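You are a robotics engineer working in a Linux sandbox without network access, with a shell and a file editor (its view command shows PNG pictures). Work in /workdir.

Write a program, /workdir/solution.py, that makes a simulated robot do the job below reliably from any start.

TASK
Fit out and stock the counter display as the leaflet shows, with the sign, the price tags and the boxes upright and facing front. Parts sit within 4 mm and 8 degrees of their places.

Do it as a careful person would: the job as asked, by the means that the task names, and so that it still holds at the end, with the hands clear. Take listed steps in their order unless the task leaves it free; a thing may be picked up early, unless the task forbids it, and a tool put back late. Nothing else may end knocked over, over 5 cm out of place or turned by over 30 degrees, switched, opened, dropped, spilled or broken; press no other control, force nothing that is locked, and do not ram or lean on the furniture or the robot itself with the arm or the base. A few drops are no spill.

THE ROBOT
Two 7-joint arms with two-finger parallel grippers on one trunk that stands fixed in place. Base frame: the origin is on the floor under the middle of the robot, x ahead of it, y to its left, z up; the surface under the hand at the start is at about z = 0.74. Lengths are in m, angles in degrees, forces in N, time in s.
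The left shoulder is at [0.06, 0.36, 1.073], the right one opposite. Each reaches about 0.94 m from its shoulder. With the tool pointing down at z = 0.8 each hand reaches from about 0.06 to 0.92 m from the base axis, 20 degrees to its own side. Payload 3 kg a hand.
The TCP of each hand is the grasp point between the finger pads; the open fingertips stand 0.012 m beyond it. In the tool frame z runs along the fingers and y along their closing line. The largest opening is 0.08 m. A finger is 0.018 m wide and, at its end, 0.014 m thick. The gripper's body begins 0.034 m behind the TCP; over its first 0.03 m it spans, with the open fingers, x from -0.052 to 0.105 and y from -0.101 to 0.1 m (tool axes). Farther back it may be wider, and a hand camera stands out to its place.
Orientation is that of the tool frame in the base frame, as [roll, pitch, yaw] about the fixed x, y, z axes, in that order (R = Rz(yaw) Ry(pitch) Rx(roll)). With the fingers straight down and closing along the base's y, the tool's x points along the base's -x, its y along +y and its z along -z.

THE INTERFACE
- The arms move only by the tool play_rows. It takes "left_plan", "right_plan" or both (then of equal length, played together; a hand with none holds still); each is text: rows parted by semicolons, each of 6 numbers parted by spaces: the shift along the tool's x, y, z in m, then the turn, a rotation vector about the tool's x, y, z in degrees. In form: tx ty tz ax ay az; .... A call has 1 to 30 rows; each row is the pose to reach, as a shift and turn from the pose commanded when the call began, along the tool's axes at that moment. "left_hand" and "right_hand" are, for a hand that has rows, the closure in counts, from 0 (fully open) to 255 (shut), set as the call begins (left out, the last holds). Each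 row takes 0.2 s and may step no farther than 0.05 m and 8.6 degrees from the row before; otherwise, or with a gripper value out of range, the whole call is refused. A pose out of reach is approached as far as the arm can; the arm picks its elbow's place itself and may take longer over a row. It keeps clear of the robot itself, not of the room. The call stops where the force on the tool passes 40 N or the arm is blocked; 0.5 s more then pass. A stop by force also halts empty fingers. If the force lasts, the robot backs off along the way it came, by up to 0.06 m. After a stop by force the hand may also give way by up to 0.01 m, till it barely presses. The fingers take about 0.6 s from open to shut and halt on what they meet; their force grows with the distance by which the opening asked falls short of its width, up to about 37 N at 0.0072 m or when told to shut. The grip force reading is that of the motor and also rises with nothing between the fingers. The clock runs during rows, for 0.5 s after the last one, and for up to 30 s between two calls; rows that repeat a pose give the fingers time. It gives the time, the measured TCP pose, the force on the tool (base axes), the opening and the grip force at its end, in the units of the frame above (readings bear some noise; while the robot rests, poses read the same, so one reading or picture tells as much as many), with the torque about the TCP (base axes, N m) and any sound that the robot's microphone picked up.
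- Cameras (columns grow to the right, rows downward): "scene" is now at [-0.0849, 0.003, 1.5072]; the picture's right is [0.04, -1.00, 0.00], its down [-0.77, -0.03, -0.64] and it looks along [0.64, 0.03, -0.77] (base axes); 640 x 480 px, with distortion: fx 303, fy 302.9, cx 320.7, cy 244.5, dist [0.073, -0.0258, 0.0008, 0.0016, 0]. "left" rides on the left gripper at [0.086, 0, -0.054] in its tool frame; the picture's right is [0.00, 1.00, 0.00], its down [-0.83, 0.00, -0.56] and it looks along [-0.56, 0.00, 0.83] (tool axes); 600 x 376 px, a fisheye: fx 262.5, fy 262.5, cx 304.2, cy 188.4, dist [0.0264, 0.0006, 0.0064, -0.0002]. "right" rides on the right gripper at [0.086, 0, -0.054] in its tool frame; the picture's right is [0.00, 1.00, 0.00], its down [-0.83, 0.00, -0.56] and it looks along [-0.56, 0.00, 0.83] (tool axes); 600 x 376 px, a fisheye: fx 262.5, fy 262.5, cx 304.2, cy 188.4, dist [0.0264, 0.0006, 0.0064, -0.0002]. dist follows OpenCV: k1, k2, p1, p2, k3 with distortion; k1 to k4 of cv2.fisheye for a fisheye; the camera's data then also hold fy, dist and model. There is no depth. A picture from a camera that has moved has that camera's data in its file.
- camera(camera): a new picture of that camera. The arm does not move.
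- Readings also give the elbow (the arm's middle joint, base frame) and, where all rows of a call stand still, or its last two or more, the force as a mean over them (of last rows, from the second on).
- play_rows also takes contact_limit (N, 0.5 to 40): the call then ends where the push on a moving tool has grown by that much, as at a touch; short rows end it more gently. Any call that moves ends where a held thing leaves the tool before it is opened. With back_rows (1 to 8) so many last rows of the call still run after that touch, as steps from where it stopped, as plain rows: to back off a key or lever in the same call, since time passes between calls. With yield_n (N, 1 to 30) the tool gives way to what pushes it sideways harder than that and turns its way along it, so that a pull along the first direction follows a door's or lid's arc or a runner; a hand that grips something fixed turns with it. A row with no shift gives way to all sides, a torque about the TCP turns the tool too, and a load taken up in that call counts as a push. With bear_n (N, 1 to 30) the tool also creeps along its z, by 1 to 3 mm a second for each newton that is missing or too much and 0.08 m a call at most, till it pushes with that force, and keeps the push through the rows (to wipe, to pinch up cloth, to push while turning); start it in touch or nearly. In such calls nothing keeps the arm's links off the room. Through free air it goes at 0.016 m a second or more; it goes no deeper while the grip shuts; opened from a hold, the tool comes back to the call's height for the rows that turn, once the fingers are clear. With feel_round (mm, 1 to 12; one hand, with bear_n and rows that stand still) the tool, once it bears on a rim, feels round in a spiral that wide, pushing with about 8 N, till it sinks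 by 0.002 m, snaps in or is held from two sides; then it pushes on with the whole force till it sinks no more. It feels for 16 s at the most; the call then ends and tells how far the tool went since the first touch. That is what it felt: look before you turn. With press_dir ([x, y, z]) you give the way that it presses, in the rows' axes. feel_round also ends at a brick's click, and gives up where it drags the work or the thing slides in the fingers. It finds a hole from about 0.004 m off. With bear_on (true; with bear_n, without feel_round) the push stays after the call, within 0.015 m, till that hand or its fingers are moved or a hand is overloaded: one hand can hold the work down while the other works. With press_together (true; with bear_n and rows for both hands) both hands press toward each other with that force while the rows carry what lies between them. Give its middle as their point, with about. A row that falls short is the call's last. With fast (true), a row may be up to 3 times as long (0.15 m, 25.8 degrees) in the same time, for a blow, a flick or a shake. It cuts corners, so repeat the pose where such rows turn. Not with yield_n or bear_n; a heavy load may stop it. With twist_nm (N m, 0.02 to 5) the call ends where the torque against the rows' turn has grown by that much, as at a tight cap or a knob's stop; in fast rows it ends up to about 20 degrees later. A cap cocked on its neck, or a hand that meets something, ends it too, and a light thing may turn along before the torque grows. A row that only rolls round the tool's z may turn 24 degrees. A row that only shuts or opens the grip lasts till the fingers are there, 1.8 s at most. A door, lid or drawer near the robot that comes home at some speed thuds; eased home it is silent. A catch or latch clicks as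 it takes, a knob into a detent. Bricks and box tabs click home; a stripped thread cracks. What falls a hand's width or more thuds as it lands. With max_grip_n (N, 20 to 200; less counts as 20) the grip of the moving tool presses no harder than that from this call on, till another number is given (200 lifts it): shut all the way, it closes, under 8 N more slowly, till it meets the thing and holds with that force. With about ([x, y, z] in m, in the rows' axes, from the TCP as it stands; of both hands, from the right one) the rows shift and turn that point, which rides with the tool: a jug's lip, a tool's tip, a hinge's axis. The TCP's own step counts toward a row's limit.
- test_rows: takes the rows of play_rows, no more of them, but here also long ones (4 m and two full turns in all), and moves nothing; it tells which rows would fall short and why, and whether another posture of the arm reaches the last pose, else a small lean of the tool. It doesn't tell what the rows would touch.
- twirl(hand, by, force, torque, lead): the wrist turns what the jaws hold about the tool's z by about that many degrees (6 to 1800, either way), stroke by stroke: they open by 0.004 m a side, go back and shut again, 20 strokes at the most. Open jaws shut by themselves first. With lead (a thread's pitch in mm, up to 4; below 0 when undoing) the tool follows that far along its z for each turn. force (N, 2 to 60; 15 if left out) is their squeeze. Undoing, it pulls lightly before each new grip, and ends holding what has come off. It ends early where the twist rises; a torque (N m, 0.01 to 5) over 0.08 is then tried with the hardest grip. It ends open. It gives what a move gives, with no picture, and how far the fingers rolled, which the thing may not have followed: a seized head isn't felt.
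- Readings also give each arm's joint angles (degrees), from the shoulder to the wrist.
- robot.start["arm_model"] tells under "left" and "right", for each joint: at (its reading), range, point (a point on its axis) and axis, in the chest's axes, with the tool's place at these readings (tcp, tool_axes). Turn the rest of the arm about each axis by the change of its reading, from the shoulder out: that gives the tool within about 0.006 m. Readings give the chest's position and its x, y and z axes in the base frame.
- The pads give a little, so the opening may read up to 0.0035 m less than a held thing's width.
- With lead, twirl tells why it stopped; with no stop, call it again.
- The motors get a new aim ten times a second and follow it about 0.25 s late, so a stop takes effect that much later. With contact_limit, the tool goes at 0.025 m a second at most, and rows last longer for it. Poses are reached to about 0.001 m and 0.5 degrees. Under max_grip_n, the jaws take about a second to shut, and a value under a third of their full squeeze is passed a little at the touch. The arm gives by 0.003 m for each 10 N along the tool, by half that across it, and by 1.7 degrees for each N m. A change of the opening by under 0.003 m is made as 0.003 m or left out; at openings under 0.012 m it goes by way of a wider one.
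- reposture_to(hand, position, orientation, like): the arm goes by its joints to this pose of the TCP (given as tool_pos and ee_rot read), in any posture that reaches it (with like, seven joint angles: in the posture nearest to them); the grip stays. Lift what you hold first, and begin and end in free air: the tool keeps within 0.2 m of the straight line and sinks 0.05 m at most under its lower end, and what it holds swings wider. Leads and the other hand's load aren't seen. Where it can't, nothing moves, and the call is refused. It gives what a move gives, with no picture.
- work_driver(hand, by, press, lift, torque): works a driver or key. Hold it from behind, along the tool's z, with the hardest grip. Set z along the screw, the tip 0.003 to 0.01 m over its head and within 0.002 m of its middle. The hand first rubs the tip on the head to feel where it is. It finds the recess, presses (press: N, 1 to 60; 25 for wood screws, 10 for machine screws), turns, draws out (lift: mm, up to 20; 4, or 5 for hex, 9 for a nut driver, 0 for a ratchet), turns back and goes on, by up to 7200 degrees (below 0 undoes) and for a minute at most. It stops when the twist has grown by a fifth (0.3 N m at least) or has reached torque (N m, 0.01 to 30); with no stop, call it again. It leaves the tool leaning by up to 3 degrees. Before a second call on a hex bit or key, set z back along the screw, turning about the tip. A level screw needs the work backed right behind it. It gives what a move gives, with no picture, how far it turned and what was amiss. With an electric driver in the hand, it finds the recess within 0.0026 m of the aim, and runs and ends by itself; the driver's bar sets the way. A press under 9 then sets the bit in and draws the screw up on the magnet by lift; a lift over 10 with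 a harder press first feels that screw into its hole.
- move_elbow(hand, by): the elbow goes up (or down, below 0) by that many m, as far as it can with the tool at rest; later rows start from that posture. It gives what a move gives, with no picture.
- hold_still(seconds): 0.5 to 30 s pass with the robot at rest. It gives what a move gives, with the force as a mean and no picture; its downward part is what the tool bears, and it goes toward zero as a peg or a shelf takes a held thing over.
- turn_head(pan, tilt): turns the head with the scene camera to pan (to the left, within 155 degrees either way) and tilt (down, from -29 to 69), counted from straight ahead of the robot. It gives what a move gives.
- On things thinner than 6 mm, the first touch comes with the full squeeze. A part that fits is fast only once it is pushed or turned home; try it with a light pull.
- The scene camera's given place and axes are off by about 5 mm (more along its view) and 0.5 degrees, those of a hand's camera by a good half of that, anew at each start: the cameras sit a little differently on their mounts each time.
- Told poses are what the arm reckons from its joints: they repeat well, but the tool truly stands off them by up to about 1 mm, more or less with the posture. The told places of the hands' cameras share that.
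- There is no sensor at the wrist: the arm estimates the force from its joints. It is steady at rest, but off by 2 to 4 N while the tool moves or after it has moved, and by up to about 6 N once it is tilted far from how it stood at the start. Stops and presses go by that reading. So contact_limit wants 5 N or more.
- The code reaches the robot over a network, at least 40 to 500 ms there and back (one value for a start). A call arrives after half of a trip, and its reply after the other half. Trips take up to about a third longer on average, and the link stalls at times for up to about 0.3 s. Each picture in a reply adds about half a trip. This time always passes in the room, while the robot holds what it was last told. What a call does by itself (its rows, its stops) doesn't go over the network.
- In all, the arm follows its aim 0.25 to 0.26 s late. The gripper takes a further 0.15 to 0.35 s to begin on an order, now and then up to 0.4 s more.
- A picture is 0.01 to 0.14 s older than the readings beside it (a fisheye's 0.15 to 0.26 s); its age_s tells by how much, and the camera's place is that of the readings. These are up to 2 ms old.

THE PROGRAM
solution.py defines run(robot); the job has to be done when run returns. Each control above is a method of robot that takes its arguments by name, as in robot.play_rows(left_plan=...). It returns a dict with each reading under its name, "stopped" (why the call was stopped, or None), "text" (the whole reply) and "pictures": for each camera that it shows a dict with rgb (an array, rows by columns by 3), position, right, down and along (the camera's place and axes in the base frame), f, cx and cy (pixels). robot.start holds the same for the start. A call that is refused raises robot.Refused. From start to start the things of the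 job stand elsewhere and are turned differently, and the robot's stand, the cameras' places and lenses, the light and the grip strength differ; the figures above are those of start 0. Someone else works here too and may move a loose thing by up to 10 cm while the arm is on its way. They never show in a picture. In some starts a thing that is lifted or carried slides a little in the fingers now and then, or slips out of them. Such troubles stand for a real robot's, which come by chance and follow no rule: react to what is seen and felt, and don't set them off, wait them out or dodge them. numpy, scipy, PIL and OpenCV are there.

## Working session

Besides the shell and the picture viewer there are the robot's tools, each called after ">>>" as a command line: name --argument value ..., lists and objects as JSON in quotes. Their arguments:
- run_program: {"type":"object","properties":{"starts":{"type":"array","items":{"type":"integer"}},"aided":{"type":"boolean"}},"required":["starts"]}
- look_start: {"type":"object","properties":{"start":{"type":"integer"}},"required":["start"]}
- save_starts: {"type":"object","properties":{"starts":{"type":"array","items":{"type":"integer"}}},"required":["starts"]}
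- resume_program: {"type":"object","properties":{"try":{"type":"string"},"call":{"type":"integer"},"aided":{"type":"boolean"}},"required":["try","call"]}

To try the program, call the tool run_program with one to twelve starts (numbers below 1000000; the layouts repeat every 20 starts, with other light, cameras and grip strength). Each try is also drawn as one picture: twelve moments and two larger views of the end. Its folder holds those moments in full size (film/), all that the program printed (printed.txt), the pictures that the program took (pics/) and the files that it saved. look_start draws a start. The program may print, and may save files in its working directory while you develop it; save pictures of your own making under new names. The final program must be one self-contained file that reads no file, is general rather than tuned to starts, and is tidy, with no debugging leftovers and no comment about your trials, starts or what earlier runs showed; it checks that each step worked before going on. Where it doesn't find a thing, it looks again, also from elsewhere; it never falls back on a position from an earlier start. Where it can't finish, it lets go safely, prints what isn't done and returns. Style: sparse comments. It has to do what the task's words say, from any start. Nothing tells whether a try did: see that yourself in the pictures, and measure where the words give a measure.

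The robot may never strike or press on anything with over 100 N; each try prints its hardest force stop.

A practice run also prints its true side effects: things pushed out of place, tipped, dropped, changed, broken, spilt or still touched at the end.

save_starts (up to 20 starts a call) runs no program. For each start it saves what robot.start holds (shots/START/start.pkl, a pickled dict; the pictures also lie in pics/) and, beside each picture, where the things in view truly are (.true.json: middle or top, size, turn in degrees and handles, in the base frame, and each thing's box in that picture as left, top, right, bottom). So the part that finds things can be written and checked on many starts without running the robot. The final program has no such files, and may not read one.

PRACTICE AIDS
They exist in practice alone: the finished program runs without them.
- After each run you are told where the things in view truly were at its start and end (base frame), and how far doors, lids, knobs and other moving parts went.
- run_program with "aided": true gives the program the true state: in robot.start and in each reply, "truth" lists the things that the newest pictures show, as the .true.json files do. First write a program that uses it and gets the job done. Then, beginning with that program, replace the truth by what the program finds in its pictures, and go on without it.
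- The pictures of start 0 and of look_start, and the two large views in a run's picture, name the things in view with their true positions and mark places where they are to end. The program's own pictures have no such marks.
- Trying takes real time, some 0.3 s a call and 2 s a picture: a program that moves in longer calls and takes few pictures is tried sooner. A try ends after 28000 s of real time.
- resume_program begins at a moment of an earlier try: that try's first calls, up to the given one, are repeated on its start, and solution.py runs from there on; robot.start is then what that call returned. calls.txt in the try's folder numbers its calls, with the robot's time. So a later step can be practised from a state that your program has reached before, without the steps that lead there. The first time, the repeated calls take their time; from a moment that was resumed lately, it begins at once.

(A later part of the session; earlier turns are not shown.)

```bash
cd /workdir; sed -n 1,330p src/p2_vision.py
```

```text
# ---------------------------------------------------------------- pictures

def ramp(x, zero, one):
    return np.clip((x - zero) / (one - zero), 0, 1)


def white_point(rgb):
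    """The colour of the bright grey surfaces in a picture."""
    px = rgb[::3, ::3].reshape(-1, 3).astype(float)
    px = px[(px.max(1) > 60) & (px.max(1) < 245)]
    tint = np.ones(3)
    for limit in (0.35, 0.2, 0.12):
        q = px / tint
        grey = px[1 - q.min(1) / q.max(1) < limit]
        if len(grey) < 50:
            return np.full(3, 170.0)
        grey = grey[grey.sum(1) >= np.median(grey.sum(1))]
        tint = np.median(grey / grey.mean(1, keepdims=True), 0)
    return tint * np.percentile(grey.mean(1), 70)


# Hue from and to in degrees, and the saturations at which the colour begins and is sure.
HUES = {'red': (-15, 20, 0.25, 0.42), 'orange': (27, 41.5, 0.72, 0.85), 'yellow': (41, 60, 0.3, 0.45),
        'green': (72, 165, 0.22, 0.38), 'blue': (200, 245, 0.25, 0.42), 'wood': (22, 40, 0.18, 0.32)}


class View:
    """A picture with its camera."""

    def __init__(self, picture, mount=np.eye(4), white=None, hand=None, opening=None):
        self.hand, self.opening = hand, opening
        u, _, v = np.linalg.svd(np.array([picture['right'], picture['down'], picture['along']], float).T)
        self.told = frame(picture['position'], u @ v)
        self.pose, self.tool = self.told @ mount, self.told @ inv(CAMERA)
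        self.focal = np.array([picture['f'], picture.get('fy', picture['f'])])
        self.centre = np.array([picture['cx'], picture['cy']])
        self.dist = np.array(picture['dist'], float)
        self.fisheye = picture['model'] == 'fisheye'
        self.white = white_point(picture['rgb']) if white is None else white
        self.rgb = cv2.GaussianBlur((picture['rgb'] / self.white).astype(np.float32), (0, 0), 0.6)
        self.hsv = cv2.cvtColor(self.rgb, cv2.COLOR_RGB2HSV)
        self.masks = {}
        self.usable = np.zeros(self.rgb.shape[:2], np.uint8)
        self.usable[3:-3, 3:-3] = 1
        if self.fisheye:
            rows, cols = np.indices(self.usable.shape)
            self.usable[np.hypot(cols - self.centre[0], rows - self.centre[1]) > 1.06 * self.focal[0]] = 0
        self.in_frame = self.usable.copy()
        if hand:
            self.cover(placed(self.tool, fingers(opening) + PALM))

    @property
    def eye(self):
        return self.pose[:3, 3]

    def project(self, P):
        q = (P - self.eye) @ self.pose[:3, :3]
        k = self.dist
        if self.fisheye:
            r = np.hypot(q[..., 0], q[..., 1]) + 1e-12
            t = np.arctan2(r, q[..., 2])
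            xy = q[..., :2] * (t * np.polyval([*k[::-1], 1], np.minimum(t * t, 2.5)) / r)[..., None]
        else:
            x, y = np.moveaxis(q[..., :2] / np.maximum(q[..., 2:], 1e-3), -1, 0)
            r2 = np.minimum(x * x + y * y, 2.5)
            grow = np.polyval([k[4], k[1], k[0], 1], r2)
            xy = np.stack([x * grow + 2 * k[2] * x * y + k[3] * (r2 + 2 * x * x),
                           y * grow + 2 * k[3] * x * y + k[2] * (r2 + 2 * y * y)], -1)
        return xy * self.focal + self.centre

    def cover(self, solids, margin=2.5 * MM):
        """Marks the pixels that these solids fill as unusable."""
        corners = np.array(list(product((-1, 0, 1), repeat=3)))
        for s in solids:
            size = s.half + margin
            pieces = int(size.max() / 0.008) + 1
            along = np.eye(3)[size.argmax()] * size / pieces
            for k in range(1 - pieces, pieces, 2):
                uv = self.project(apply(s.pose, corners * (size - along * (pieces - 1)) + k * along))
                cv2.fillConvexPoly(self.usable, cv2.convexHull(uv.clip(-2000, 2000).round().astype(np.int32)), 0)

    def sample(self, image, uv):
        return map_coordinates(image, [uv[..., 1], uv[..., 0]], order=1)

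    def colours_at(self, P):
        return [self.sample(self.rgb[..., c], self.project(P)) + 0.03 for c in range(3)]

    def shows(self, P, solids=(), mask=None):
        mask = np.float32(self.usable if mask is None else mask)
        return (self.sample(mask, self.project(P)) > 0.99) & ~hidden(P, self.eye, solids)

    def colour(self, name):
        """How surely each pixel has this colour, from 0 to 1."""
        if name not in self.masks:
            self.masks[name] = self.classify(name)
        return self.masks[name]

    def classify(self, name):
        hue, sat, value = np.moveaxis(self.hsv, -1, 0)
        if name == 'dark':
            return ramp(value / (cv2.morphologyEx(value, cv2.MORPH_CLOSE, np.ones((21, 21))) + 0.02), 0.75, 0.5)
        if name == 'print':
            return ramp(cv2.blur(abs(value - cv2.blur(value, (3, 3))), (5, 5)), 0.006, 0.016)
        if name == 'edge':
            slopes = [cv2.Sobel(self.rgb, -1, *order) / (self.rgb + 0.1) for order in ((1, 0), (0, 1))]
            return cv2.GaussianBlur(ramp(np.hypot(*slopes).max(2), 0.1, 0.4), (0, 0), 1.5)
        if name == 'text':
            corners = np.sqrt(abs(cv2.cornerMinEigenVal(np.log(value + 0.1), 9)))
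            return ramp(corners, 0.03, 0.09) * ramp(cv2.blur(sat, (9, 9)), 0.35, 0.2) * self.usable
        if name in ('white', 'silver'):
            return np.maximum(ramp(sat, 0.27, 0.15) * ramp(value, 0.25, 0.4), self.colour('blue'))
        first, last, faint, strong = HUES[name]
        hue = (hue + 60) % 360 - 60
        found = ramp(hue, first - 2, first + 2) * ramp(hue, last + 2, last - 2) * ramp(sat, faint, strong)
        if name == 'wood':
            found = found * ramp(sat, 0.88, 0.78)
        return found * ramp(value, 0.08, 0.16)


def hidden(P, eye, solids):
    """Which of the points lie behind one of the solids."""
    out = np.zeros(len(P), bool)
    for s in solids:
        back = inv(s.pose)
        p, half = apply(back, P), s.half - 0.4 * MM
        d = apply(back, eye) - p + 1e-12
        a, b = (-half - p) / d, (half - p) / d
        enter, leave = np.minimum(a, b).max(1).clip(0, 1), np.maximum(a, b).min(1).clip(0, 1)
        hit = enter < leave
        if s.round:
            t = np.clip(-(p * d)[:, 1:].sum(1) / (d * d)[:, 1:].sum(1), enter, leave)
            hit &= norm((p + t[:, None] * d)[:, 1:], axis=1) < half[1]
        out |= hit
    return out


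# ---------------------------------------------------------------- fitting models to edges

def outline(solid, eye, creases=()):
    """Points on a solid's outline and on its creases along these axes, with their tangents and outward normals."""
    e, half, axes = apply(inv(solid.pose), eye), solid.half, np.eye(3)
    step = max(norm(np.maximum(abs(e) - half, 0)) / 70, 0.7 * MM)
    parts = []

    def line(middle, axis, normal):
        n = max(int(2 * half[axis] / step), 2)
        along = np.linspace(-1, 1, n) * max(half[axis] - 0.6 * step, 0.2 * half[axis])
        parts.append([middle + np.outer(along, axes[axis]), np.tile(axes[axis], (n, 1)), np.tile(normal, (n, 1))])

    def radial(angle):
        return np.stack([0 * angle, np.cos(angle), np.sin(angle)], -1)

    if solid.round:
        facing, span = np.arctan2(e[2], e[1]), np.arccos(min(half[1] / norm(e[1:]), 1))
        out = radial(np.arange(-np.pi, np.pi, step / half[1]))
        for s in (-1, 1):
            line(half[1] * radial(facing + s * span), 0, radial(facing + s * span))
            rim = s * (half[0] - BEVEL) * axes[0] + (half[1] - BEVEL) * out
            outward, endward = ((e - rim) * out).sum(1), s * (e - rim)[:, 0]
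            if 0 <= endward[0] < 0.3 * norm(e[1:]):  # an end face seen at a graze is too dim to count
                endward[:] = -1e-6
            normal = unit(abs(endward)[:, None] * out + abs(outward)[:, None] * s * axes[0])
            parts.append([x[outward * endward < 0] for x in (rim + BEVEL * normal, np.cross(axes[0], out), normal)])
    else:
        for a, sb, sc in product(range(3), (-1, 1), (-1, 1)):
            b, c = (a + 1) % 3, (a + 2) % 3
            faces = int(sb * e[b] > half[b]) + int(sc * e[c] > half[c])
            normal = sb * axes[b] + sc * axes[c]
            if faces == 1 or (faces == 2 and a in creases):
                line(normal * half, a, normal)
    if not parts:
        return np.zeros((3, 0, 3))
    P, tangent, normal = (np.concatenate(x) for x in zip(*parts))
    return apply(solid.pose, P), tangent @ solid.pose[:3, :3].T, normal @ solid.pose[:3, :3].T


# Model points; the pixels they move outward per metre; the pixels to the edge found; its weight.
Edges = namedtuple('Edges', 'P slope miss weight')


def find_edges(view, solids, blockers, reach, style, creases=(), mask=None):
    """Seeks the solids' outline within reach pixels. The style is 'dark', 'light' or the solids' colour."""
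    P, tangent, normal = (np.concatenate(x) for x in zip(*[outline(s, view.eye, creases) for s in solids]))
    # A white plate's top may merge with what lies behind it, but never with the duller faces under it.
    lit = (style == 'white') & (normal[:, 2] > 0.5) & (P[:, 2] < view.eye[2] - 0.05)
    normal[lit, 2] = 0
    uv = view.project(P)
    jac = np.stack([(view.project(P + 1e-5 * a) - uv) / 1e-5 for a in np.eye(3)], -1)
    along = np.einsum('nij,nj->ni', jac, tangent)
    across = unit(along)[:, ::-1] * [1, -1]
    slope = np.einsum('ni,nij->nj', across, jac)
    side = np.where((slope * normal).sum(1, keepdims=True) < 0, -1, 1)
    keep = view.shows(P, blockers, mask) & (norm(along, axis=1) > 0.3 * norm(slope, axis=1))
    P, uv, lit, across, slope = P[keep], uv[keep], lit[keep], (across * side)[keep], (slope * side)[keep]
    if not len(P):
        return Edges(P, slope, np.zeros(0), np.zeros(0))

    s = np.arange(-reach - 1.5, reach + 1.51, 0.25)
    probes = uv[:, None] + s[:, None] * across[:, None]
    r, g, b = (gaussian_filter1d(view.sample(view.rgb[..., c], probes), 2, order=1) * 4 for c in range(3))
    light, trust = (r + g + b) / 3, np.ones(r.shape)
    if style in ('dark', 'light'):
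        strength = light if style == 'dark' else abs(light)
    else:
        strength = np.sqrt((r - g) ** 2 + ((r + g) / 2 - b) ** 2 + (0.6 * light) ** 2)
        trust = ramp(gaussian_filter1d(view.sample(view.colour(style), probes), 5, order=1) * 4, 0.08, 0.02)
        trust[lit] *= light[lit] < 0
    left, mid, right = strength[:, 4:-6], strength[:, 5:-5], strength[:, 6:-4]
    peaks = np.where((mid >= left) & (mid > right), mid * trust[:, 5:-5], 0)
    best = np.arange(len(P)), (peaks * np.exp(-0.5 * (s[5:-5] / reach) ** 2)).argmax(1)
    bend = np.minimum(left[best] - 2 * mid[best] + right[best], -1e-9)
    miss = s[5:-5][best[1]] + 0.25 * np.clip(0.5 * (left[best] - right[best]) / bend, -1, 1)
    return Edges(P, slope, miss, ramp(peaks[best], 0.015, 0.06))


def leverage(edges, T):
    """How the edge points move in the picture with a small shift and turn of frame T."""
    return np.c_[edges.slope @ T[:3, :3], np.cross(edges.P - T[:3, 3], edges.slope) @ T[:3, :3]]


def robust_step(J, miss, weight, sigma, drift, scale):
    """A Gauss-Newton step that heeds the prior, from which the values have drifted so far."""
    step = np.zeros(len(sigma))
    for width in (3 * scale, 1.5 * scale, scale, scale):
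        w = weight / (1 + ((miss - J @ step) / width) ** 2) ** 2 / 1.5 ** 2
        H = J.T @ (J * w[:, None]) + np.diag(sigma ** -2.0)
        step = np.linalg.solve(H, J.T @ (w * miss) - drift / sigma ** 2)
    return step


def spread(x, y, z, roll, pitch, yaw):
    return np.maximum([x * MM, y * MM, z * MM, roll * DEG, pitch * DEG, yaw * DEG], 1e-6)


# The pose; the share of the visible outline that met an edge; how many points did; that share at the ends.
Fit = namedtuple('Fit', 'pose support count ends')


def fit_pose(edges_at, start, sigma, reaches):
    pose, sigma = start, np.r_[sigma, 0.4]
    for reach in reaches:
        edges = edges_at(pose, reach)
        J = np.c_[leverage(edges, pose), np.ones(len(edges.P))]
        drift = np.r_[offset(start, pose), 0]
        step = robust_step(J, edges.miss, edges.weight, sigma, drift, reach / 2.5)
        pose = pose @ nudge(step)
    met = (abs(edges.miss - J @ step) < 1.0) & (edges.weight > 0.3)
    ends = abs(unit(edges.slope) @ pose[:3, 0]) > 0.4
    return Fit(pose, met.sum() / max(len(met), 1), met.sum(), (met[ends].sum() + 1) / (ends.sum() + 1))


def join(edge_sets):
    return Edges(*(np.concatenate(x) for x in zip(*edge_sets)))


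def fit_thing(views, thing, blockers, sigma, reaches=(5, 4, 3, 2, 2)):
    creases = {BOX: (0, 1, 2), TAGS['white']: (0,)}.get(thing.kind, ())

    def edges_at(pose, reach):
        solid = thing.solid._replace(pose=pose)
        return join([find_edges(v, [solid], blockers, reach, thing.kind.colour, creases) for v in views])
    return fit_pose(edges_at, thing.pose, sigma, reaches)


def refit(views, thing, blockers, sigma, starts):
    """The best of the fits from the thing's pose and from the other starts, which are given in its frame."""
    fits = [fit_thing(views, Thing(thing.kind, thing.pose @ T), blockers, sigma) for T in (np.eye(4), *starts)]
    return max(fits, key=lambda fit: fit.support + 0.01 * (fit is fits[0]))


def display_edges(view, pose, blockers, reach):
    blockers = placed(pose, DISPLAY) + blockers
    return join([find_edges(view, placed(pose, HOLDERS + BASE), blockers, reach, 'dark'),
                 find_edges(view, placed(pose, TIERS + WALLS), blockers, reach, 'light')])


def fit_display(view, pose, blockers, focus):
    """The display's pose in this picture, judged mostly by its edges near the point focus."""
    def edges_at(T, reach):
        edges = display_edges(view, T, blockers, reach)
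        return edges._replace(weight=edges.weight * (1 + 5 * ramp(norm(edges.P - focus, axis=1), 0.09, 0.04)))
    return fit_pose(edges_at, pose, spread(1.5, 1.5, 0.4, 0, 0, 0.2), (5, 3, 2, 1.5))


def pad_edges(view, tool, reach):
    return find_edges(view, placed(tool, pads(view.opening)), [], reach, 'dark', mask=view.in_frame)


def rough_mount(views):
    """About how far a hand camera is shifted on its mount, judged by the finger pads alone."""
    def match(view, d):
        view.pose = view.told @ frame(d)
        edges = pad_edges(view, view.tool, 4)
        return np.mean(edges.weight * ramp(abs(edges.miss), 4, 0))
    return max(RANDOM.normal(size=(200, 3)) * [3, 3, 4] * MM, key=lambda d: sum(match(view, d) for view in views))


def calibrate(views, pose, blockers):
    """Fits the display's pose and the hand cameras' mounts to the display's and the finger pads' edges."""
    sigma = np.r_[spread(30, 30, 0.2, 0, 0, 5), np.tile(spread(2.5, 2.5, 4, 0.3, 0.3, 0.3), 2),
                  np.full(3 * len(views), 0.5 * MM), 0.4]
    x = np.zeros(len(sigma))
    x[6:9], x[12:15] = (rough_mount([view for view in views if view.hand == hand]) for hand in HANDS)
    for reach in (10, 7, 5, 3, 2, 1.5, 1.5):
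        rows, found = [], []
        for n, view in enumerate(views):
            m, own = 6 + 6 * HANDS.index(view.hand), 18 + 3 * n
            view.pose = frame(x[own:own + 3]) @ view.told @ nudge(x[m:m + 6])
            seen = display_edges(view, pose @ nudge(x), blockers, reach)
            tips = pad_edges(view, frame(x[own:own + 3]) @ view.tool, min(1.5 * reach, 5))
            edges, k = join([seen, tips]), len(seen.P)
            J = np.zeros((len(edges.P), len(x)))
            J[:, m:m + 6], J[:, -1] = -leverage(edges, view.pose), 1
            J[:k, :6], J[:k, own:own + 3] = leverage(seen, pose @ nudge(x)), -seen.slope
            rows.append(J)
            found.append(edges)
        J, edges = np.concatenate(rows), join(found)
        step = robust_step(J, edges.miss, edges.weight, sigma, x, reach / 2.5)
        x[:-1] += step[:-1]
    met = (abs(edges.miss - J @ step) < 1.0) & (edges.weight > 0.3)
    mounts = {hand: nudge(x[6 + 6 * i:]) for i, hand in enumerate(HANDS)}
    return Fit(pose @ nudge(x), met.mean(), met.sum(), 1), mounts


# ---------------------------------------------------------------- prints and held things

def detail(image, blur):
    return cv2.GaussianBlur(image, (0, 0), blur) - cv2.GaussianBlur(image, (0, 0), 2.5 * blur)
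```

```bash
cd /workdir; sed -n 330,561p src/p2_vision.py
```

```text
def print_seen(view, plate, blockers, low, high):
    """How busy the plate's near face is between two heights, in shares of its top's; None if that is out of sight."""
    a, b, c = np.array(plate.kind.half) / MM
    eye = apply(inv(plate.pose), view.eye)
    face = apply(plate.pose, grid(np.linspace(-0.7, 0.7, 40) * a, [np.sign(eye[1]) * b], np.linspace(low, high, 20) * c))
    if abs(eye[1]) - b * MM < 0.15 * norm(eye) or view.shows(face, blockers).mean() < 0.9:
        return None
    red, green, blue = (layer.reshape(40, -1) for layer in view.colours_at(face))
    return abs(detail(np.log(red + green + (3 if plate.kind == SIGN else 1) * blue), 0.8)).mean()


def faces_backward(view, plate, blockers):
    """Whether the picture shows that the plate's printed front is on its +y side."""
    printed = print_seen(view, plate, blockers, -0.2, 0.65)
    return printed is not None and (printed > 0.022 if apply(inv(plate.pose), view.eye)[1] > 0 else printed < 0.013)


def righted(views, plate, blockers):
    """Of the poses that fill the same space, the one with the print on the upper half of the front, if that is seen."""
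    poses = [plate.pose @ turn('x', roll) @ turn('z', yaw) for roll in (0, 180) for yaw in (0, 180)]
    printed = [max([print_seen(view, Thing(plate.kind, pose), blockers, 0.1, 0.75) or 0
                    for view in views if apply(inv(pose), view.eye)[1] < 0], default=0) for pose in poses]
    return poses[np.argmax(printed)] if max(printed) > 0.022 else plate.pose


STRIPE = np.array(list(product(np.linspace(-0.7, 0.7, 30), [-1], np.linspace(0.55, 0.85, 6)))) * BOX.half


def stripe_seen(view, pose, blockers):
    """Whether a box at this pose shows the teal stripe along the top of its front: 1, -1, or 0 if out of sight."""
    eye, band = apply(inv(pose), view.eye), apply(pose, STRIPE)
    if -eye[1] - BOX.half[1] < 0.25 * norm(eye) or view.shows(band, blockers).mean() < 0.9:
        return 0
    red, green, _ = view.colours_at(band)
    return np.sign(np.median(green / red) - 0.96)


def fit_held_plate(view, kind, grip, sigma):
    """Fits a plate that is seen edge-on between the fingers; its sides tell only its sideways place."""
    hand, side = placed(view.tool, fingers(view.opening) + PALM), view.tool[:3, 1]

    def edges_at(T, reach):
        edges = find_edges(view, [Thing(kind, T @ inv(grip)).solid], hand, reach, kind.colour, mask=view.in_frame)
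        across = abs(unit(edges.slope) @ side) > 0.7
        slope = np.where(across[:, None], np.outer(edges.slope @ side, side), edges.slope)
        return edges._replace(slope=slope, weight=edges.weight * np.where(across, 0.3, 1))
    return inv(fit_pose(edges_at, view.tool, sigma, (14, 9, 5, 3, 2)).pose @ inv(grip)) @ view.tool


def slide(before, after, kind, grip):
    """How a held box or roll has moved in the tool's frame between two pictures, and how well its print matched."""
    a, b, c = np.array(kind.half) / MM
    ends = grid((-a, a), *[np.arange(-0.8 * b, 0.8 * b, 1.2)] * 2)
    top = grid(np.arange(3 - a, a - 3, 1.2), np.arange(-0.65 * b, 0.65 * b, 1.2), [c])
    if kind.form == 'roll':
        top[:, 2] = np.sqrt(top[:, 2] ** 2 - top[:, 1] ** 2)
    held = Thing(kind, inv(grip) @ turn('x', np.arctan2(grip[1, 2], -grip[2, 2]) / DEG))
    P = apply(held.pose, np.r_[ends[norm(ends[:, 1:], axis=1) < 0.8 * b * MM], top])
    P = P[before.shows(apply(before.tool, P), placed(before.tool, [held.solid])) & (P[:, 0] > -0.015)]

    def print_at(view, blur, Q):
        red, green, blue = np.moveaxis(view.rgb.clip(0.03, 1.1), -1, 0)
        layers = np.log(red + green + blue), 3 * (red - green) / (red + green + blue)
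        uv = view.project(apply(view.tool, Q))
        return np.concatenate([view.sample(np.tanh(4 * detail(layer, blur)), uv) for layer in layers], -1)

    best = np.array([0, 4, 0])
    for blur, count, size in ((6, 2500, 1), (4, 1000, 0.6), (3, 400, 0.25), (1.5, 300, 0.1), (1.5, 200, 0.03)):
        interest = abs(print_at(before, blur, P)).reshape(2, -1).sum(0) + 0.05
        Q = P[RANDOM.choice(len(P), 400, p=interest / interest.sum())]
        X = np.r_[[best, 0 * best], best + RANDOM.normal(size=(count, 3)) * size * [5, 7, 5]]
        moves = np.array([nudge([x * MM, 0, z * MM, 0, pitch * DEG, 0]) for x, z, pitch in X])
        match = unit(print_at(after, blur, Q @ moves[:, :3, :3].transpose(0, 2, 1) + moves[:, None, :3, 3]))
        match = match @ unit(print_at(before, blur, Q))
        k = (match - norm(X * [0.03, 0.012, 0.01], axis=1)).argmax()
        best = X[k]
    return moves[k], match[k]


# ---------------------------------------------------------------- searching by colour

def sweep(view, probes, centre, extent, cell, yaws):
    """Scores level poses about centre by probes of (image, points that should be lit in it); best first."""
    n = int(extent / cell)
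    pad = int(max(norm(points[:, :2], axis=1).max() for _, points in probes) / cell) + 1
    ticks = np.arange(-n - pad, n + pad + 1) * cell
    x, y = np.meshgrid(centre[0] + ticks, centre[1] + ticks, indexing='ij')
    score, pixels = np.ones((len(yaws), 2 * n + 1, 2 * n + 1), np.float32), {}
    for image, points in probes:
        image, layers = np.float32(np.where(view.usable, image, 0.3)), {}
        for z in set(points[:, 2]):
            if z not in pixels:
                pixels[z] = view.project(np.dstack([x, y, np.full(x.shape, centre[2] + z)])).astype(np.float32)
            layers[z] = cv2.remap(image, pixels[z], None, cv2.INTER_LINEAR, borderValue=0.3)
        for plane, yaw in zip(score, yaws):
            cells = np.round(apply(turn('z', yaw), points)[:, :2] / cell).astype(int) + pad
            total = np.zeros_like(plane)
            for (i, j), z in zip(cells, points[:, 2]):
                total += layers[z][i:i + 2 * n + 1, j:j + 2 * n + 1]
            plane *= total / len(points)
    score = np.array([cv2.GaussianBlur(plane, (0, 0), 0.7) for plane in score])
    best, which, found = score.max(0), score.argmax(0), []
    x, y = x[pad:-pad, pad:-pad], y[pad:-pad, pad:-pad]
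    length = norm(probes[0][1][:, :2], axis=1).max()
    while len(found) < 8 and best.max() > 0.15:
        p = np.unravel_index(best.argmax(), best.shape)
        pose = shift(x[p], y[p], centre[2]) @ turn('z', yaws[which[p]])
        found.append((best[p], pose))
        local = abs(np.dstack([x - x[p], y - y[p]]) @ pose[:2, :2])
        best[(local[..., 0] < 1.7 * length) & (local[..., 1] < 0.035)] = 0
    return found


def grid(xs, ys, zs):
    return np.array(list(product(xs, ys, zs)), float) * MM


def both(values):
    return [s * v for v in values for s in (-1, 1)]


def spot_display(view, near=None):
    """Likely poses of the display, from its dark holders on light tiers."""
    dark = view.colour('dark')
    bars = [apply(s.pose, np.outer(np.linspace(-0.8, 0.8, 7), s.half * (s.half == s.half.max())) + s.half * [0, 0, 0.6])
            for s in HOLDERS]
    floors = [grid(both([25, 70, 120, 170, 205]), [y - 45, y - 25, y + 25, y + 45], [z]) for y, z in (LOWER, UPPER)]
    probes = [(dark, np.concatenate(bars).round(4)), (view.colour('white') * (1 - dark), np.concatenate(floors))]
    if near is None:
        return sweep(view, probes, (0.65, 0, TABLE), 0.45, 4 * MM, np.arange(0, 360, 3))
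    return sweep(view, probes, near[:3, 3], 0.05, 2 * MM, heading(near) + np.arange(-6, 6.1, 1))


def colour_probes(view, kind, gap):
    """What a thing of this kind should look like, gap mm inside and outside its outline."""
    a, b, c = np.array(kind.half) / MM
    own, along = view.colour(kind.colour), np.linspace(gap - a, a - gap, 9)
    if kind.form == 'plate':
        face = grid(along, [0], [c - 1.5 * gap, c / 2, 0])
        around = np.r_[grid(both([a + gap]), [0], [0, c / 2, c - gap]), grid(along[1::2], [0], [c + 3 * gap])]
        if kind in (SIGN, DIVIDER):
            return [(own, face), (1 - own, around)]
        wood = np.maximum(view.colour('wood'), view.colour('orange'))
        rim = np.r_[grid(along, [0], [c]), grid(both([a - 1.5]), [0], [0, c / 2])]
        board = grid(along[::2], both([16]), [-c])
        return [(cv2.dilate(own, np.ones((2, 2))), rim), (1 - wood, face), (wood, around[:6]),
                (np.maximum(wood, 0.4), np.r_[around[6:], board])]
    if kind.form == 'box':
        around = np.r_[grid(along[::2], both([b + 12]), [c]), grid(both([a + 2 * gap]), [-12, 0, 12], [c])]
        return [(own, grid(along, [gap - b, 0, b - gap], [c])), (1 - 0.7 * own, around)]
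    inside = grid(both([15, 45, 75, a - gap] if kind == SILVER else [60, 75, a - gap]), [gap + 2 - b, 0, b - gap - 2], [8])
    around = np.r_[grid(along[::2], both([b + gap + 3]), [0]), grid(both([a + 2 * gap]), [-10, 0, 10], [18])]
    if kind == SILVER:
        return [(own, inside), (0.6 + 0.4 * view.colour('print'), inside),
                (np.maximum(view.colour('wood'), 0.7 - 0.7 * own), around)]
    return [(own, inside), (1 - own, around)]


def footing(kind):
    """Height of a thing's middle in the rack or on a tray."""
    return TABLE + kind.half[2] + (10 * MM if kind.form == 'plate' else 3.8 * MM)


def spot(view, kind, centre, extent, cell):
    """Likely poses of things of this kind that stand at the height of centre, best first."""
    return sweep(view, colour_probes(view, kind, 1.5 * cell / MM), centre, extent, cell, np.arange(0, 180, 3))


def sunk(poses, kind, ground, depth):
    """Which of the poses lie so deep in the ground's solids that they can't be true."""
    return clearance(poses, [Solid(np.eye(4), np.array(kind.half))], ground) < -depth * MM


def spot_fallen(views, kind, origin, ground):
    """Likely poses, turned any way, of a plate that fell from origin."""
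    a, _, c = np.array(kind.half) / MM
    row, column = np.linspace(-0.8, 0.8, 5) * a, np.linspace(-0.6, 0.6, 3) * c
    parts = (grid(row, [0], both([c - 1.5])), grid(both([a - 1.5]), [0], column), grid(row, [0], [-0.7 * c]),
             grid(row / 3, [0], [0.2 * c]), grid(row, [0], both([c + 6])), grid(both([a + 6]), [0], column))
    masks = [np.where(view.usable, cv2.dilate(view.colour(kind.colour), np.ones((2, 2))), 0.3) for view in views]

    def score(view, own, T):
        uv = [view.project(P @ T[:, :3, :3].transpose(0, 2, 1) + T[:, None, :3, 3]) for P in parts]
        rims, ends, foot, middle, over, beside = (view.sample(own, p).mean(1) for p in uv)
        text = view.sample(view.colour('text'), uv[3]).mean(1)
        facing = (unit(view.eye - T[:, :3, 3]) * T[:, :3, 1]).sum(1)
        face = np.where((facing < 0) & (kind in TAGS.values()), 2 * text, middle * (1 - text))
        inside = np.prod(0.1 + np.array([(rims + ends) / 2, foot, np.where(abs(facing) < 0.2, 0.5, face)]), 0)
        if kind.colour != 'white':
            return inside * np.sqrt((1.1 - over) * (1.1 - beside))
        rims, ends, foot = (view.sample(view.colour('edge'), p).mean(1) for p in uv[:3])
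        return inside * (0.1 + rims) * (0.1 + ends) * (1.3 - foot * ramp(abs(facing), 0.2, 0.5))

    T = level(origin) @ jolts(300000, spread(60, 60, 0, 0, 0, 0))
    T[::3, :3, :3] = jolts(100000, spread(0, 0, 0, 180, 180, 180))[:, :3, :3]
    sizes = np.array([[120, 8, 12], [120, 8, 12], [4, 3, 6]])[RANDOM.integers(3, size=len(T))]
    T[:, :3, :3] = T[:, :3, :3] @ turns('xyz', RANDOM.normal(size=sizes.shape) * sizes)
    T[:, 2, 3] = TABLE + abs(T[:, 2, :3]) @ kind.half + RANDOM.uniform(0, 0.35, len(T)) ** 2
    likely = np.ones(len(T))
    for view, own in zip(views, masks):
        nearby = cv2.blur(own + 2 * view.colour('text'), (31, 31))
        likely *= 0.02 + view.sample(nearby, view.project(T[:, :3, 3]))
    T = T[np.argsort(-likely * RANDOM.uniform(0.3, 1, len(T)))[:60000]]
    for size in (1, 0.7, 0.5, 0.3, 0.2):
        scores = np.sort([score(view, own, T) for view, own in zip(views, masks)], 0)
        T = T[np.argsort(-np.linspace(0.2, 1, len(views)) @ np.log(scores))[:8000]]
        T = T[~sunk(T, kind, ground, 3 + 7 * size)]
        distinct = np.unique(np.round(np.c_[T[:, :2, 3] / 0.025, abs(T[:, :3, 1]) * 2]), axis=0, return_index=True)[1]
        best = T[np.sort(distinct)[:int(120 * size)]]
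        T = np.r_[best, np.repeat(best, 100, 0) @ jolts(100 * len(best), size * spread(6, 6, 6, 9, 7, 7))]
    return best[:10]


def holder(thing):
    """The slotted holder round a standing plate's foot, and the board under it."""
    a, _, c = np.array(thing.kind.half) / MM
    return placed(thing.pose, [block(-a - 5, a + 5, -5.7, 5.7, -c - 1, (30 if thing.kind == SIGN else 15) - c),
                               block(-a - 15, a + 15, -22, 22, -c - 10, -c - 0.5)])


def spot_leaflet(view):
    """The leaflet on its stand: a leaning printed sheet, brighter than what lies behind it."""
    busy = view.colour('print')
    paper = ramp(cv2.dilate(view.hsv[..., 2], np.ones((3, 3))), 0.75, 0.95) * view.colour('white')
    sheet = grid(np.linspace(-190, 190, 9), [0], np.linspace(-120, 120, 7))
    rim, around = (np.r_[grid(np.linspace(-200, 200, 9), [0], [149 + k]), grid(both([210 + k]), [0], [0, 60, 120])]
                   for k in (-10, 22))
    probes = [(image, apply(LEAFLET.pose, P).round(3)) for image, P in ((busy, sheet), (paper, rim), (1 - busy, around))]
    return sweep(view, probes, (0.85, 0, TABLE), 0.8, 6 * MM, np.arange(-135, -44, 3))
```

```bash
cd /workdir; cat src/p3_plan.py
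```

```text
# ---------------------------------------------------------------- reach and clearance

RULED_OUT = 40


class Arm:
    """One arm's kinematics, with the elbow kept up."""

    def __init__(self, start, hand):
        model = start['arm_model'][hand]
        chest = frame(start['chest position'], np.array(start['chest axes']).T)
        self.points = apply(chest, model['point'])
        self.axes = unit(np.array(model['axis']) @ chest[:3, :3].T)
        self.home = chest @ frame(model['tcp'], np.array(model['tool_axes']).T)
        self.zero = np.array(model['at']) * DEG
        self.low, self.high = (np.array(model['range']) + [6, -6]).T * DEG
        self.low[3] = 36 * DEG
        self.low[2] = self.high[2] = 0
        self.neighbour = apply(chest, start['arm_model'][other(hand)]['point'][0])
        self.squeeze = 30

    def forward(self, q):
        T, points, axes = np.tile(np.eye(4), (len(q), 1, 1)), [], []
        for point, axis, angle in zip(self.points, self.axes, (q - self.zero).T):
            points.append(T[:, :3, :3] @ point + T[:, :3, 3])
            axes.append(T[:, :3, :3] @ axis)
            R = Rotation.from_rotvec(np.outer(angle, axis)).as_matrix()
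            T = T @ frames(point - R @ point, R)
        return T @ self.home, np.stack(points, 1), np.stack(axes, 1)

    def bearings(self, T):
        """The direction from the shoulder to the wrist, and the tool's twist from it."""
        wrist = T[:, :3, 3] - 0.207 * T[:, :3, 2] - self.points[0]
        bearing, M = np.arctan2(wrist[:, 1], wrist[:, 0]), T @ DOWN
        return bearing, np.arctan2(M[:, 1, 0] - M[:, 0, 1], M[:, 0, 0] + M[:, 1, 1]) - bearing

    def solve(self, T):
        """Joint angles that come nearest to each pose, and by how much they miss it."""
        (bearing, twist), (_, twist0) = self.bearings(T), self.bearings(self.home[None])
        q = np.tile(np.array([0, 25, 0, 100, 0, 55, 0]) * DEG, (len(T), 1))
        q[:, 0] = self.axes[0, 2] * bearing
        middle = (self.low[6] + self.high[6]) / 2
        q[:, 6] = (self.zero[6] + self.axes[6, 2] * (twist - twist0) - middle + np.pi) % (2 * np.pi) - np.pi + middle
        best, miss = self.refine(T, q)
        for forearm in (100, -100):  # a nearly level tool needs another first guess
            k = np.flatnonzero((miss > 0.7 * MM) & (T[:, 2, 2] > -0.4))
            if len(k):
                q[:, 4], q[:, 6] = forearm * DEG, middle
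                new, new_miss = self.refine(T[k], q[k])
                better = new_miss < miss[k]
                best[k[better]], miss[k[better]] = new[better], new_miss[better]
        return best, miss

    def refine(self, T, q):
        q = q.clip(self.low, self.high)
        for _ in range(16):
            at, points, axes = self.forward(q)
            swing = Rotation.from_matrix(T[:, :3, :3] @ at[:, :3, :3].transpose(0, 2, 1)).as_rotvec()
            error = np.c_[T[:, :3, 3] - at[:, :3, 3], swing]
            J = np.concatenate([np.cross(axes, at[:, None, :3, 3] - points), axes], 2)
            free = np.ones(q.shape)
            for _ in range(2):
                K = J * free[..., None]
                step = np.linalg.solve(K @ K.transpose(0, 2, 1) + 3e-4 * np.eye(7), K @ error[..., None])[..., 0]
                free[((q <= self.low) & (step <= 0)) | ((q >= self.high) & (step >= 0))] = 0
            q = (q + step / np.maximum(abs(step).max(1, keepdims=True) / 0.35, 1)).clip(self.low, self.high)
        return q, norm(error * [1, 1, 1, 0.2, 0.2, 0.2], axis=1)

    def strain(self, T):
        """A cost for postures near the end of the arm's reach, the end of a joint's travel or the other arm."""
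        q, miss = self.solve(T)
        room = np.minimum(q - self.low, self.high - q)[:, [1, 4, 5, 6]].min(1) / DEG
        cost = 3 * ramp(q[:, 3] / DEG, 65, 36) ** 2 + 3 * ramp(room, 20, 0) ** 2 + 3 * ramp(abs(q[:, 4]) / DEG, 40, 130)
        apart = np.min([norm((T[:, :3, 3] - back * T[:, :3, 2] - self.neighbour)[:, :2], axis=1) for back in (0, 0.2)], 0)
        cost += 3 * ramp(apart, 0.35, 0.27) + RULED_OUT * (apart < 0.27)
        cost += 7 * ramp(q[:, 3] / DEG, 45, 36) + ramp(q[:, 3] / DEG, 150, 168)
        return cost + (miss > 0.7 * MM) * (RULED_OUT + 2 * miss / MM)


FAN = np.array([[0, np.cos(a), np.sin(a)] for a in np.arange(9, 180, 9) * DEG])


def clearance(poses, solids, obstacles):
    """For each pose, a lower bound of the gap between unrotated solids carried at it and the obstacles."""
    centres, halves = np.array([s.pose[:3, 3] for s in solids]), np.array([s.half for s in solids])
    size = (norm(centres, axis=1) + norm(halves, axis=1)).max()
    gap = np.full(len(poses), 0.1)
    for obstacle in obstacles:
        T = inv(obstacle.pose) @ poses
        R = T[:, :3, :3]
        apart = abs(centres @ R.transpose(0, 2, 1) + T[:, None, :3, 3]) - halves @ abs(R).transpose(0, 2, 1)
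        near = (apart - obstacle.half).max(2).min(1) < gap
        near &= norm(np.maximum(abs(T[:, :3, 3]) - obstacle.half, 0), axis=1) < size + gap
        if not near.any():
            continue
        T, R = T[near], R[near]
        own = R.transpose(0, 2, 1)
        fixed = np.r_[np.eye(3), FAN] if obstacle.round else np.eye(3)
        crossed = unit(np.cross(own[:, :, None], np.eye(3)).reshape(-1, 9, 3))
        n = np.concatenate([np.broadcast_to(fixed, (len(T), *fixed.shape)), own, crossed], 1)
        if obstacle.round:
            width = abs(n[..., 0]) * obstacle.half[0] + norm(n[..., 1:], axis=2) * obstacle.half[1]
        else:
            width = abs(n) @ obstacle.half
        width = width + (norm(n, axis=2) < 0.5)
        m = n @ R
        apart = abs(m @ centres.T + n @ T[:, :3, 3:]) - abs(m) @ halves.T - width[..., None]
        gap[near] = np.minimum(gap[near], apart.max(1).min(1))
    return gap


def raised(T, height):
    return shift(z=height) @ T


# ---------------------------------------------------------------- choosing grasps

# pick and grip: the tool's pose in the thing's frame, taking and setting down; wide and slack: the
# openings for that; release: where the thing is let go, just over its seat if the fingers lack room.
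Grasp = namedtuple('Grasp', 'cost hand side thing pick grip release wide slack')


# How far from its middle a roll may be held without swinging down, in mm for each newton of squeeze.
LEVERS = {SILVER: 2.75, GREEN: 3.5, RED: 3.7}


def grip_poses(along, height, side, lean, roll):
    spin = turns('x', roll)
    centres = (spin[:, :, 2] * height[:, None] + np.outer(along, [1, 0, 0])) * MM
    return frames(centres, spin @ turns('y', lean)) @ turn('z', side) @ DOWN


def grasp_bounds(thing, bold):
    """Limits in mm and degrees of: along, height, lean, roll, roll at the pick, drop, miss to the side."""
    kind = thing.kind
    a, _, c = np.array(kind.half) / MM
    if kind.form == 'roll':
        roll, drop, miss = (55, 32, 19) if bold else (45, 11, 9)
        return np.array([[13 - a, a - 13], [3, 6], [-45, 45], [-roll, roll], [-35, 35], [0, drop], [-miss, miss]])
    height, drop = ([c - 22, c - 8], 0) if kind.form == 'plate' else ([c - 20, c - 3], 22)
    skew = 12 * (kind == BOX and abs(tilt(thing.pose)) > 25)  # the closing jaws square it up
    return np.array([[11 - a, a - 11], height, [-60, 60], [0, 0], [-skew, skew], [0, drop], [0, 0]])


def lift_height(kind):
    """How far a thing must rise to be clear of its holder or cradle."""
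    return (42 if kind == SIGN else 27) * MM


def tightness(gap, enough, least):
    """A cost that grows as a gap falls under enough mm, and rules it out under least."""
    gap = gap / MM
    return 4 * np.maximum((enough - gap) / (enough - least), 0) ** 1.5 + (gap < least) * (RULED_OUT + 2 * (least - gap))


def best_opening(tools, openings, obstacles, enough):
    """Of the openings, widest first, the one that leaves the fingers most room, with its cost."""
    costs = np.array([tightness(clearance(tools, fingers(w), obstacles), enough, -1) + 0.3 * k
                      for k, w in enumerate(openings)])
    return costs.min(0), openings[costs.argmin(0)]


def place_costs(arm, kind, goal, side, X, obstacles):
    along, height, lean, roll, _, drop, miss = X.T
    a, width, c = kind.half[0], 2 * kind.half[1], kind.half[2]
    grips = grip_poses(along, height, side, lean, roll)
    release = np.tile(goal, (len(X), 1, 1))
    release[:, :3, 3] += (np.outer(drop, [0, 0, 1]) + np.outer(miss, goal[:3, 1])) * MM
    tools, bare = release @ grips, grip_poses(along, height, side, lean, 0 * roll)
    end = inv(bare @ CAMERA) @ [a if side else -a, 0, c, 1]
    cost = 2 * (along * MM / a) ** 2 + (lean / 30) ** 2 + abs(lean) / 30 + (roll / 40) ** 2 + abs(roll) / 80
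    cost += drop / 30 + 0.1 * abs(height - (4.5 if kind.form == 'roll' else c / MM - 22))
    if kind.form == 'roll':
        cost += np.interp(drop, (0, 11, 24, 32), (0, 1, 4.2, 10)) + np.interp(abs(miss), (0, 9, 19), (0, 1.1, 4.4))
        cost += RULED_OUT * (abs(miss) > drop)
        cost += 20 * np.maximum(abs(along) / arm.squeeze - LEVERS[kind], 0) + 5 * ramp(abs(along), 70, 86) ** 2
    # On letting go the jaws swing wide for a moment. A roll that they nudge rolls back, a box stays off its place.
    cost += (12 if kind == BOX else 1) * ramp(clearance(tools, fingers(width + 14 * MM), obstacles), 4 * MM, -3 * MM)
    cost += 2.5 * ramp(np.arctan2(-end[:, 1], end[:, 2]) / DEG, 20, 36)
    cost += tightness(clearance(bare, PALM + WRIST, [Thing(kind, np.eye(4)).solid]), 12, 6)
    cost += tightness(clearance(tools, PALM + WRIST, obstacles), 14, 2.5)
    slacks = width + np.array([14, 9] if kind.form == 'plate' else [10, 6, 2.5]) * MM
    tight, slack = best_opening(tools, slacks, obstacles, 3)
    above = raised(tools, lift_height(kind) + 8 * MM)
    cost += tight + tightness(clearance(above, hand_solids(width), obstacles), 3, 0)
    return cost + np.maximum(arm.strain(tools), arm.strain(above)), grips, release, slack


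def pick_costs(arm, thing, side, flip, X, obstacles):
    kind = thing.kind
    picks = turn('z', flip) @ grip_poses(X[:, 0], X[:, 1], side, X[:, 2], X[:, 4])
    tools = thing.pose @ picks
    wides = 2 * kind.half[1] + np.array([26, 16] if kind.form == 'plate' else [26, 16, 10, 6, 3]) * MM
    cost, wide = best_opening(tools, wides, obstacles, 6)
    cost += tightness(clearance(tools, PALM + WRIST, obstacles), 14, 2.5) + abs(X[:, 4]) / 30
    cost += 2 * norm(tools[:, :2, 3] - arm.points[0, :2], axis=1)
    return cost + np.maximum(arm.strain(tools), arm.strain(raised(tools, lift_height(kind) + 8 * MM))), picks, wide


def search_grasps(arms, things, goal, obstacles, failed, bold):
    """Yields a grasp for each promising hand and side, improved by random search."""
    kind, effort = things[0].kind, 3 if bold else 1
    low, high = grasp_bounds(things[0], bold).T
    around = obstacles(things[0] if len(things) == 1 else None)
    seeds = []
    for (hand, arm), side in product(arms.items(), (0, 180)):
        near = [t for t in things if norm(t.pose[:3, 3] - arm.points[0]) < 1.05]
        if not near:
            continue
        X = RANDOM.uniform(low, high, (effort * (1200 if kind.form == 'roll' else 300), len(low)))
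        X[:, 2:] *= RANDOM.choice([0, 1], X[:, 2:].shape, p=[0.35, 0.65])
        X[:, 5] = np.maximum(X[:, 5], abs(X[:, 6]))
        cost, options = place_costs(arm, kind, goal, side, X, around)[0], []
        order = np.argsort(cost)[:40 * effort]
        for thing, flip in product(near, flips(kind)):
            total = cost[order] + pick_costs(arm, thing, side, flip, X[order], obstacles(thing))[0]
            options.append((total.min(), hand, side, thing, flip, X[order[np.argsort(total)[:4 * effort]]]))
        seeds.append(min(options, key=lambda s: s[0]))
    least = min([seed[0] for seed in seeds], default=0)
    for first, hand, side, thing, flip, X in seeds:
        if least < 5 and first > 1.5 * least + 2 + 3 * len(failed):
            continue
        for size in np.geomspace(0.12, 0.015, 3 + 2 * effort):
            mutants = np.repeat(X, 30, 0)
            mutants += RANDOM.normal(size=mutants.shape) * (RANDOM.random(mutants.shape) < 0.5) * size * (high - low)
            X = np.r_[X, mutants.clip(low, high)]
            cost, grips, release, slack = place_costs(arms[hand], kind, goal, side, X, around)
            more, picks, wide = pick_costs(arms[hand], thing, side, flip, X, obstacles(thing))
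            order = np.argsort(cost + more)
            X, k = X[order[:4 * effort]], order[0]
        cost = cost[k] + more[k] + 3 * failed.count((hand, side))
        yield Grasp(cost, hand, side, thing, picks[k], grips[k], release[k], wide[k], slack[k])


def choose_grasp(arms, things, goal, obstacles, failed=()):
    """The best way to take one of the things to goal, or None. obstacles(thing) lists all but that thing."""
    found = []
    for bold in (False, True):
        if not any(grasp.cost < 7 for grasp in found):
            found += search_grasps(arms, things, goal, obstacles, failed, bold)
    return cheapest(found)


def cheapest(grasps):
    return min((grasp for grasp in grasps if grasp.cost < RULED_OUT), key=lambda grasp: grasp.cost, default=None)


def pinch_costs(plate, across, side, X, obstacles):
    """Pinches across one axis of a plate. X: a spot on it, the slant, how far beyond the TCP the spot is, the skew."""
    base = (turn('z', 90), np.eye(4), turn('x', 90))[across]
    a, b, c = abs(base[:3, :3].T) @ plate.kind.half
    grips = frames(X[:, :2] @ [[a, 0, 0], [0, 0, c]], turns('y', X[:, 2])) @ turn('z', side)
    grips[:, :3, 3] -= grips[:, :3, 2] * X[:, 3:4] * MM
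    picks = base @ grips @ frames(0, turns('x', X[:, 4]))
    tools, pad = plate.pose @ picks, grid(np.linspace(-8, 8, 9), [0], np.linspace(-4.5, 11.5, 17))
    touch = (abs(pad @ grips[:, :3, :3].transpose(0, 2, 1) + grips[:, None, :3, 3]) < [a, 1, c]).all(2).mean(1)
    touch /= min(min(a, c) / (8 * MM), 1)
    cost = 8 * ramp(touch, 0.9, 0.25) + RULED_OUT * (touch < 0.25) + (X[:, 4] / 12) ** 2
    cost += tightness(11 * MM - X[:, 3] * MM - b * abs(np.sin(X[:, 4] * DEG)), 7, 0)
    cost += 2 * (1 + tools[:, 2, 2]) + RULED_OUT * (tools[:, 2, 2] > -0.3)
    if across != 1:  # a free edge should stick out for the other hand, away from the camera and the palm
        free = (np.outer((1, -1), (a, 0, c)) - grips[:, None, :3, 3]) @ grips[:, :3, :3] / MM
        cost += 2 + (np.maximum(free[..., 0] + 1.6 * max(a, c) / MM, 0) / 8 + 8 * ramp(free[..., 2], 14, -10)).min(1)
    wides = np.minimum(2 * b + np.array([30, 16] if across == 1 else [16, 8]) * MM, OPEN)
    tight, wide = best_opening(tools, wides, obstacles, 3)
    cost += tight + tightness(clearance(tools, fingers(2 * b + 3 * MM), obstacles), 1, -2)
    cost += tightness(clearance(tools, PALM + WRIST, obstacles + [plate.solid]), 10, 3)
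    return cost, picks, base @ grips, wide


def search_pinches(arms, plate, obstacles, failed):
    """Yields ways to lift a fallen plate, by its faces or by two edges."""
    obstacles = [s for s in obstacles if clearance(plate.pose[None], [plate.solid._replace(pose=np.eye(4))], [s]) < 0.1]
    for across, side in product(np.flatnonzero(2 * np.array(plate.kind.half) < OPEN - 5 * MM), (0, 180)):
        high = np.array([1, 1, 180, 11, 30 if across == 1 else 12])
        low = -high * [1, 1, 1, 0, 1]
        X = RANDOM.uniform(low, high, (3000, 5))
        for size in (0.1, 0.05, 0.03):
            X = X[np.argsort(pinch_costs(plate, across, side, X, obstacles)[0])[:60]]
            X = np.r_[X, (np.repeat(X, 15, 0) + RANDOM.normal(size=(15 * len(X), 5)) * size * high).clip(low, high)]
        cost, picks, grips, wide = pinch_costs(plate, across, side, X, obstacles)
        tools = plate.pose @ picks
        for hand, arm in arms.items():
            total = cost + np.maximum(arm.strain(tools), arm.strain(raised(tools, 40 * MM)))
            k, again = total.argmin(), 3 * failed.count((hand, across))
            yield Grasp(total[k] + again, hand, across, plate, picks[k], grips[k], None, wide[k], wide[k])


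def meeting_poses(hand):
    """Poses in which a hand holds something out to the other one."""
    s = 1 if hand == 'left' else -1
    angles = np.array(list(product(range(0, 360, 15), (-30, 0, 30), range(0, 81, 20)))) * [1, 1, -s]
    return frames((0.45, s * 0.11, 1.12), turns('zyx', angles)) @ DOWN


# The hand that has a plate next and its grip; the plate's goal; the giver's pose if it changes hands for that.
Relay = namedtuple('Relay', 'cost hand grip goal meeting')


def search_relays(arms, giver, grip, plate, goals, obstacles):
    """Yields next steps for a held plate: straight to one of the goals, or into the other hand."""
    taker, kind, poses = other(giver), plate.kind, meeting_poses(giver)
    strain = arms[giver].strain(poses) + tightness(clearance(poses, hand_solids(OPEN), obstacles), 40, 15)
    poses, strain = poses[strain < RULED_OUT], strain[strain < RULED_OUT]
    width, wide = 2 * abs(grip[:3, 1]) @ kind.half, 2 * kind.half[1] + 20 * MM
    for goal, side, roll in product(goals, (0, 180), (0, 180)):
        held, detour, inverted = turn('x', roll) @ grip, 6 * (goal is not goals[0]), bool(roll) and kind != DIVIDER
        if held[1, 1] * np.cos(side * DEG) > 0.95 and not inverted:
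            X = np.array([[*held[::2, 3] / MM, np.arctan2(*-held[:3:2, 2]) / DEG, 0, 0, 0, 0]])
            yield Relay(place_costs(arms[giver], kind, goal, side, X, obstacles)[0][0] + detour, giver, held, goal, None)
        holding = placed(held, hand_solids(width) + fingers(min(width + 16 * MM, OPEN)))
        X = RANDOM.uniform(*grasp_bounds(plate, False).T, (600, 7))
        cost, grips, _, _ = place_costs(arms[taker], kind, goal, side, X, obstacles)
        if inverted:  # held by its foot, it has to change hands once more
            cost = 12 + norm(X[:, :3] / [20, 20, 30], axis=1)
        gap = np.min([clearance(grips @ shift(z=-back * MM), hand_solids(wide), holding) for back in (0, 30)], 0)
        cost += tightness(gap, 18, 6) + detour + 6
        for k in np.argsort(cost)[:3]:
            tools = poses @ inv(held) @ grips[k]
            wrists = ((poses - tools) @ [0, 0, -0.207, 1])[:, 1] * np.sign(poses[0, 1, 3])
            total = cost[k] + strain + arms[taker].strain(tools) + tightness(wrists, 330, 200)
            total += tightness(clearance(tools, hand_solids(wide), obstacles), 40, 15) + 4 * ramp(tools[:, 2, 2], -0.2, 0.5)
            yield Relay(total.min(), taker, turn('x', roll) @ grips[k], goal, poses[total.argmin()])


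def choose_pinch(arms, plate, goals, obstacles, failed):
    """The best pinch on a fallen plate from which it can go on to one of the goals, or None."""
    found = []
    for pinch in sorted(search_pinches(arms, plate, obstacles, failed), key=lambda pinch: pinch.cost):
        if pinch.cost < min([RULED_OUT] + [grasp.cost - 3 for grasp in found]):
            relays = search_relays(arms, pinch.hand, pinch.grip, plate, goals, obstacles)
            found.append(pinch._replace(cost=pinch.cost + min(relay.cost for relay in relays)))
    return cheapest(found)


def choose_touch(arms, spots, opening, obstacles):
    """A hand and its pose with the fingertips at one of the spots, which are (cost, frame); None if neither gets there."""
    choices = list(product(spots, range(-24, 25, 8), (90, -90)))
    tools = np.array([T @ turn('x', roll) @ shift(z=12 * MM) @ turn('z', side) @ DOWN for (_, T), roll, side in choices])
    cost = np.array([cost + 0.1 * abs(roll) for (cost, _), roll, _ in choices])
    cost += tightness(clearance(tools, PALM + WRIST, obstacles), 14, 4)
    cost += tightness(clearance(tools, fingers(opening), obstacles), 4, 1)
    costs = {hand: cost + arm.strain(tools) for hand, arm in arms.items()}
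    hand = min(costs, key=lambda hand: costs[hand].min())
    return (hand, tools[costs[hand].argmin()]) if costs[hand].min() < RULED_OUT else None
```

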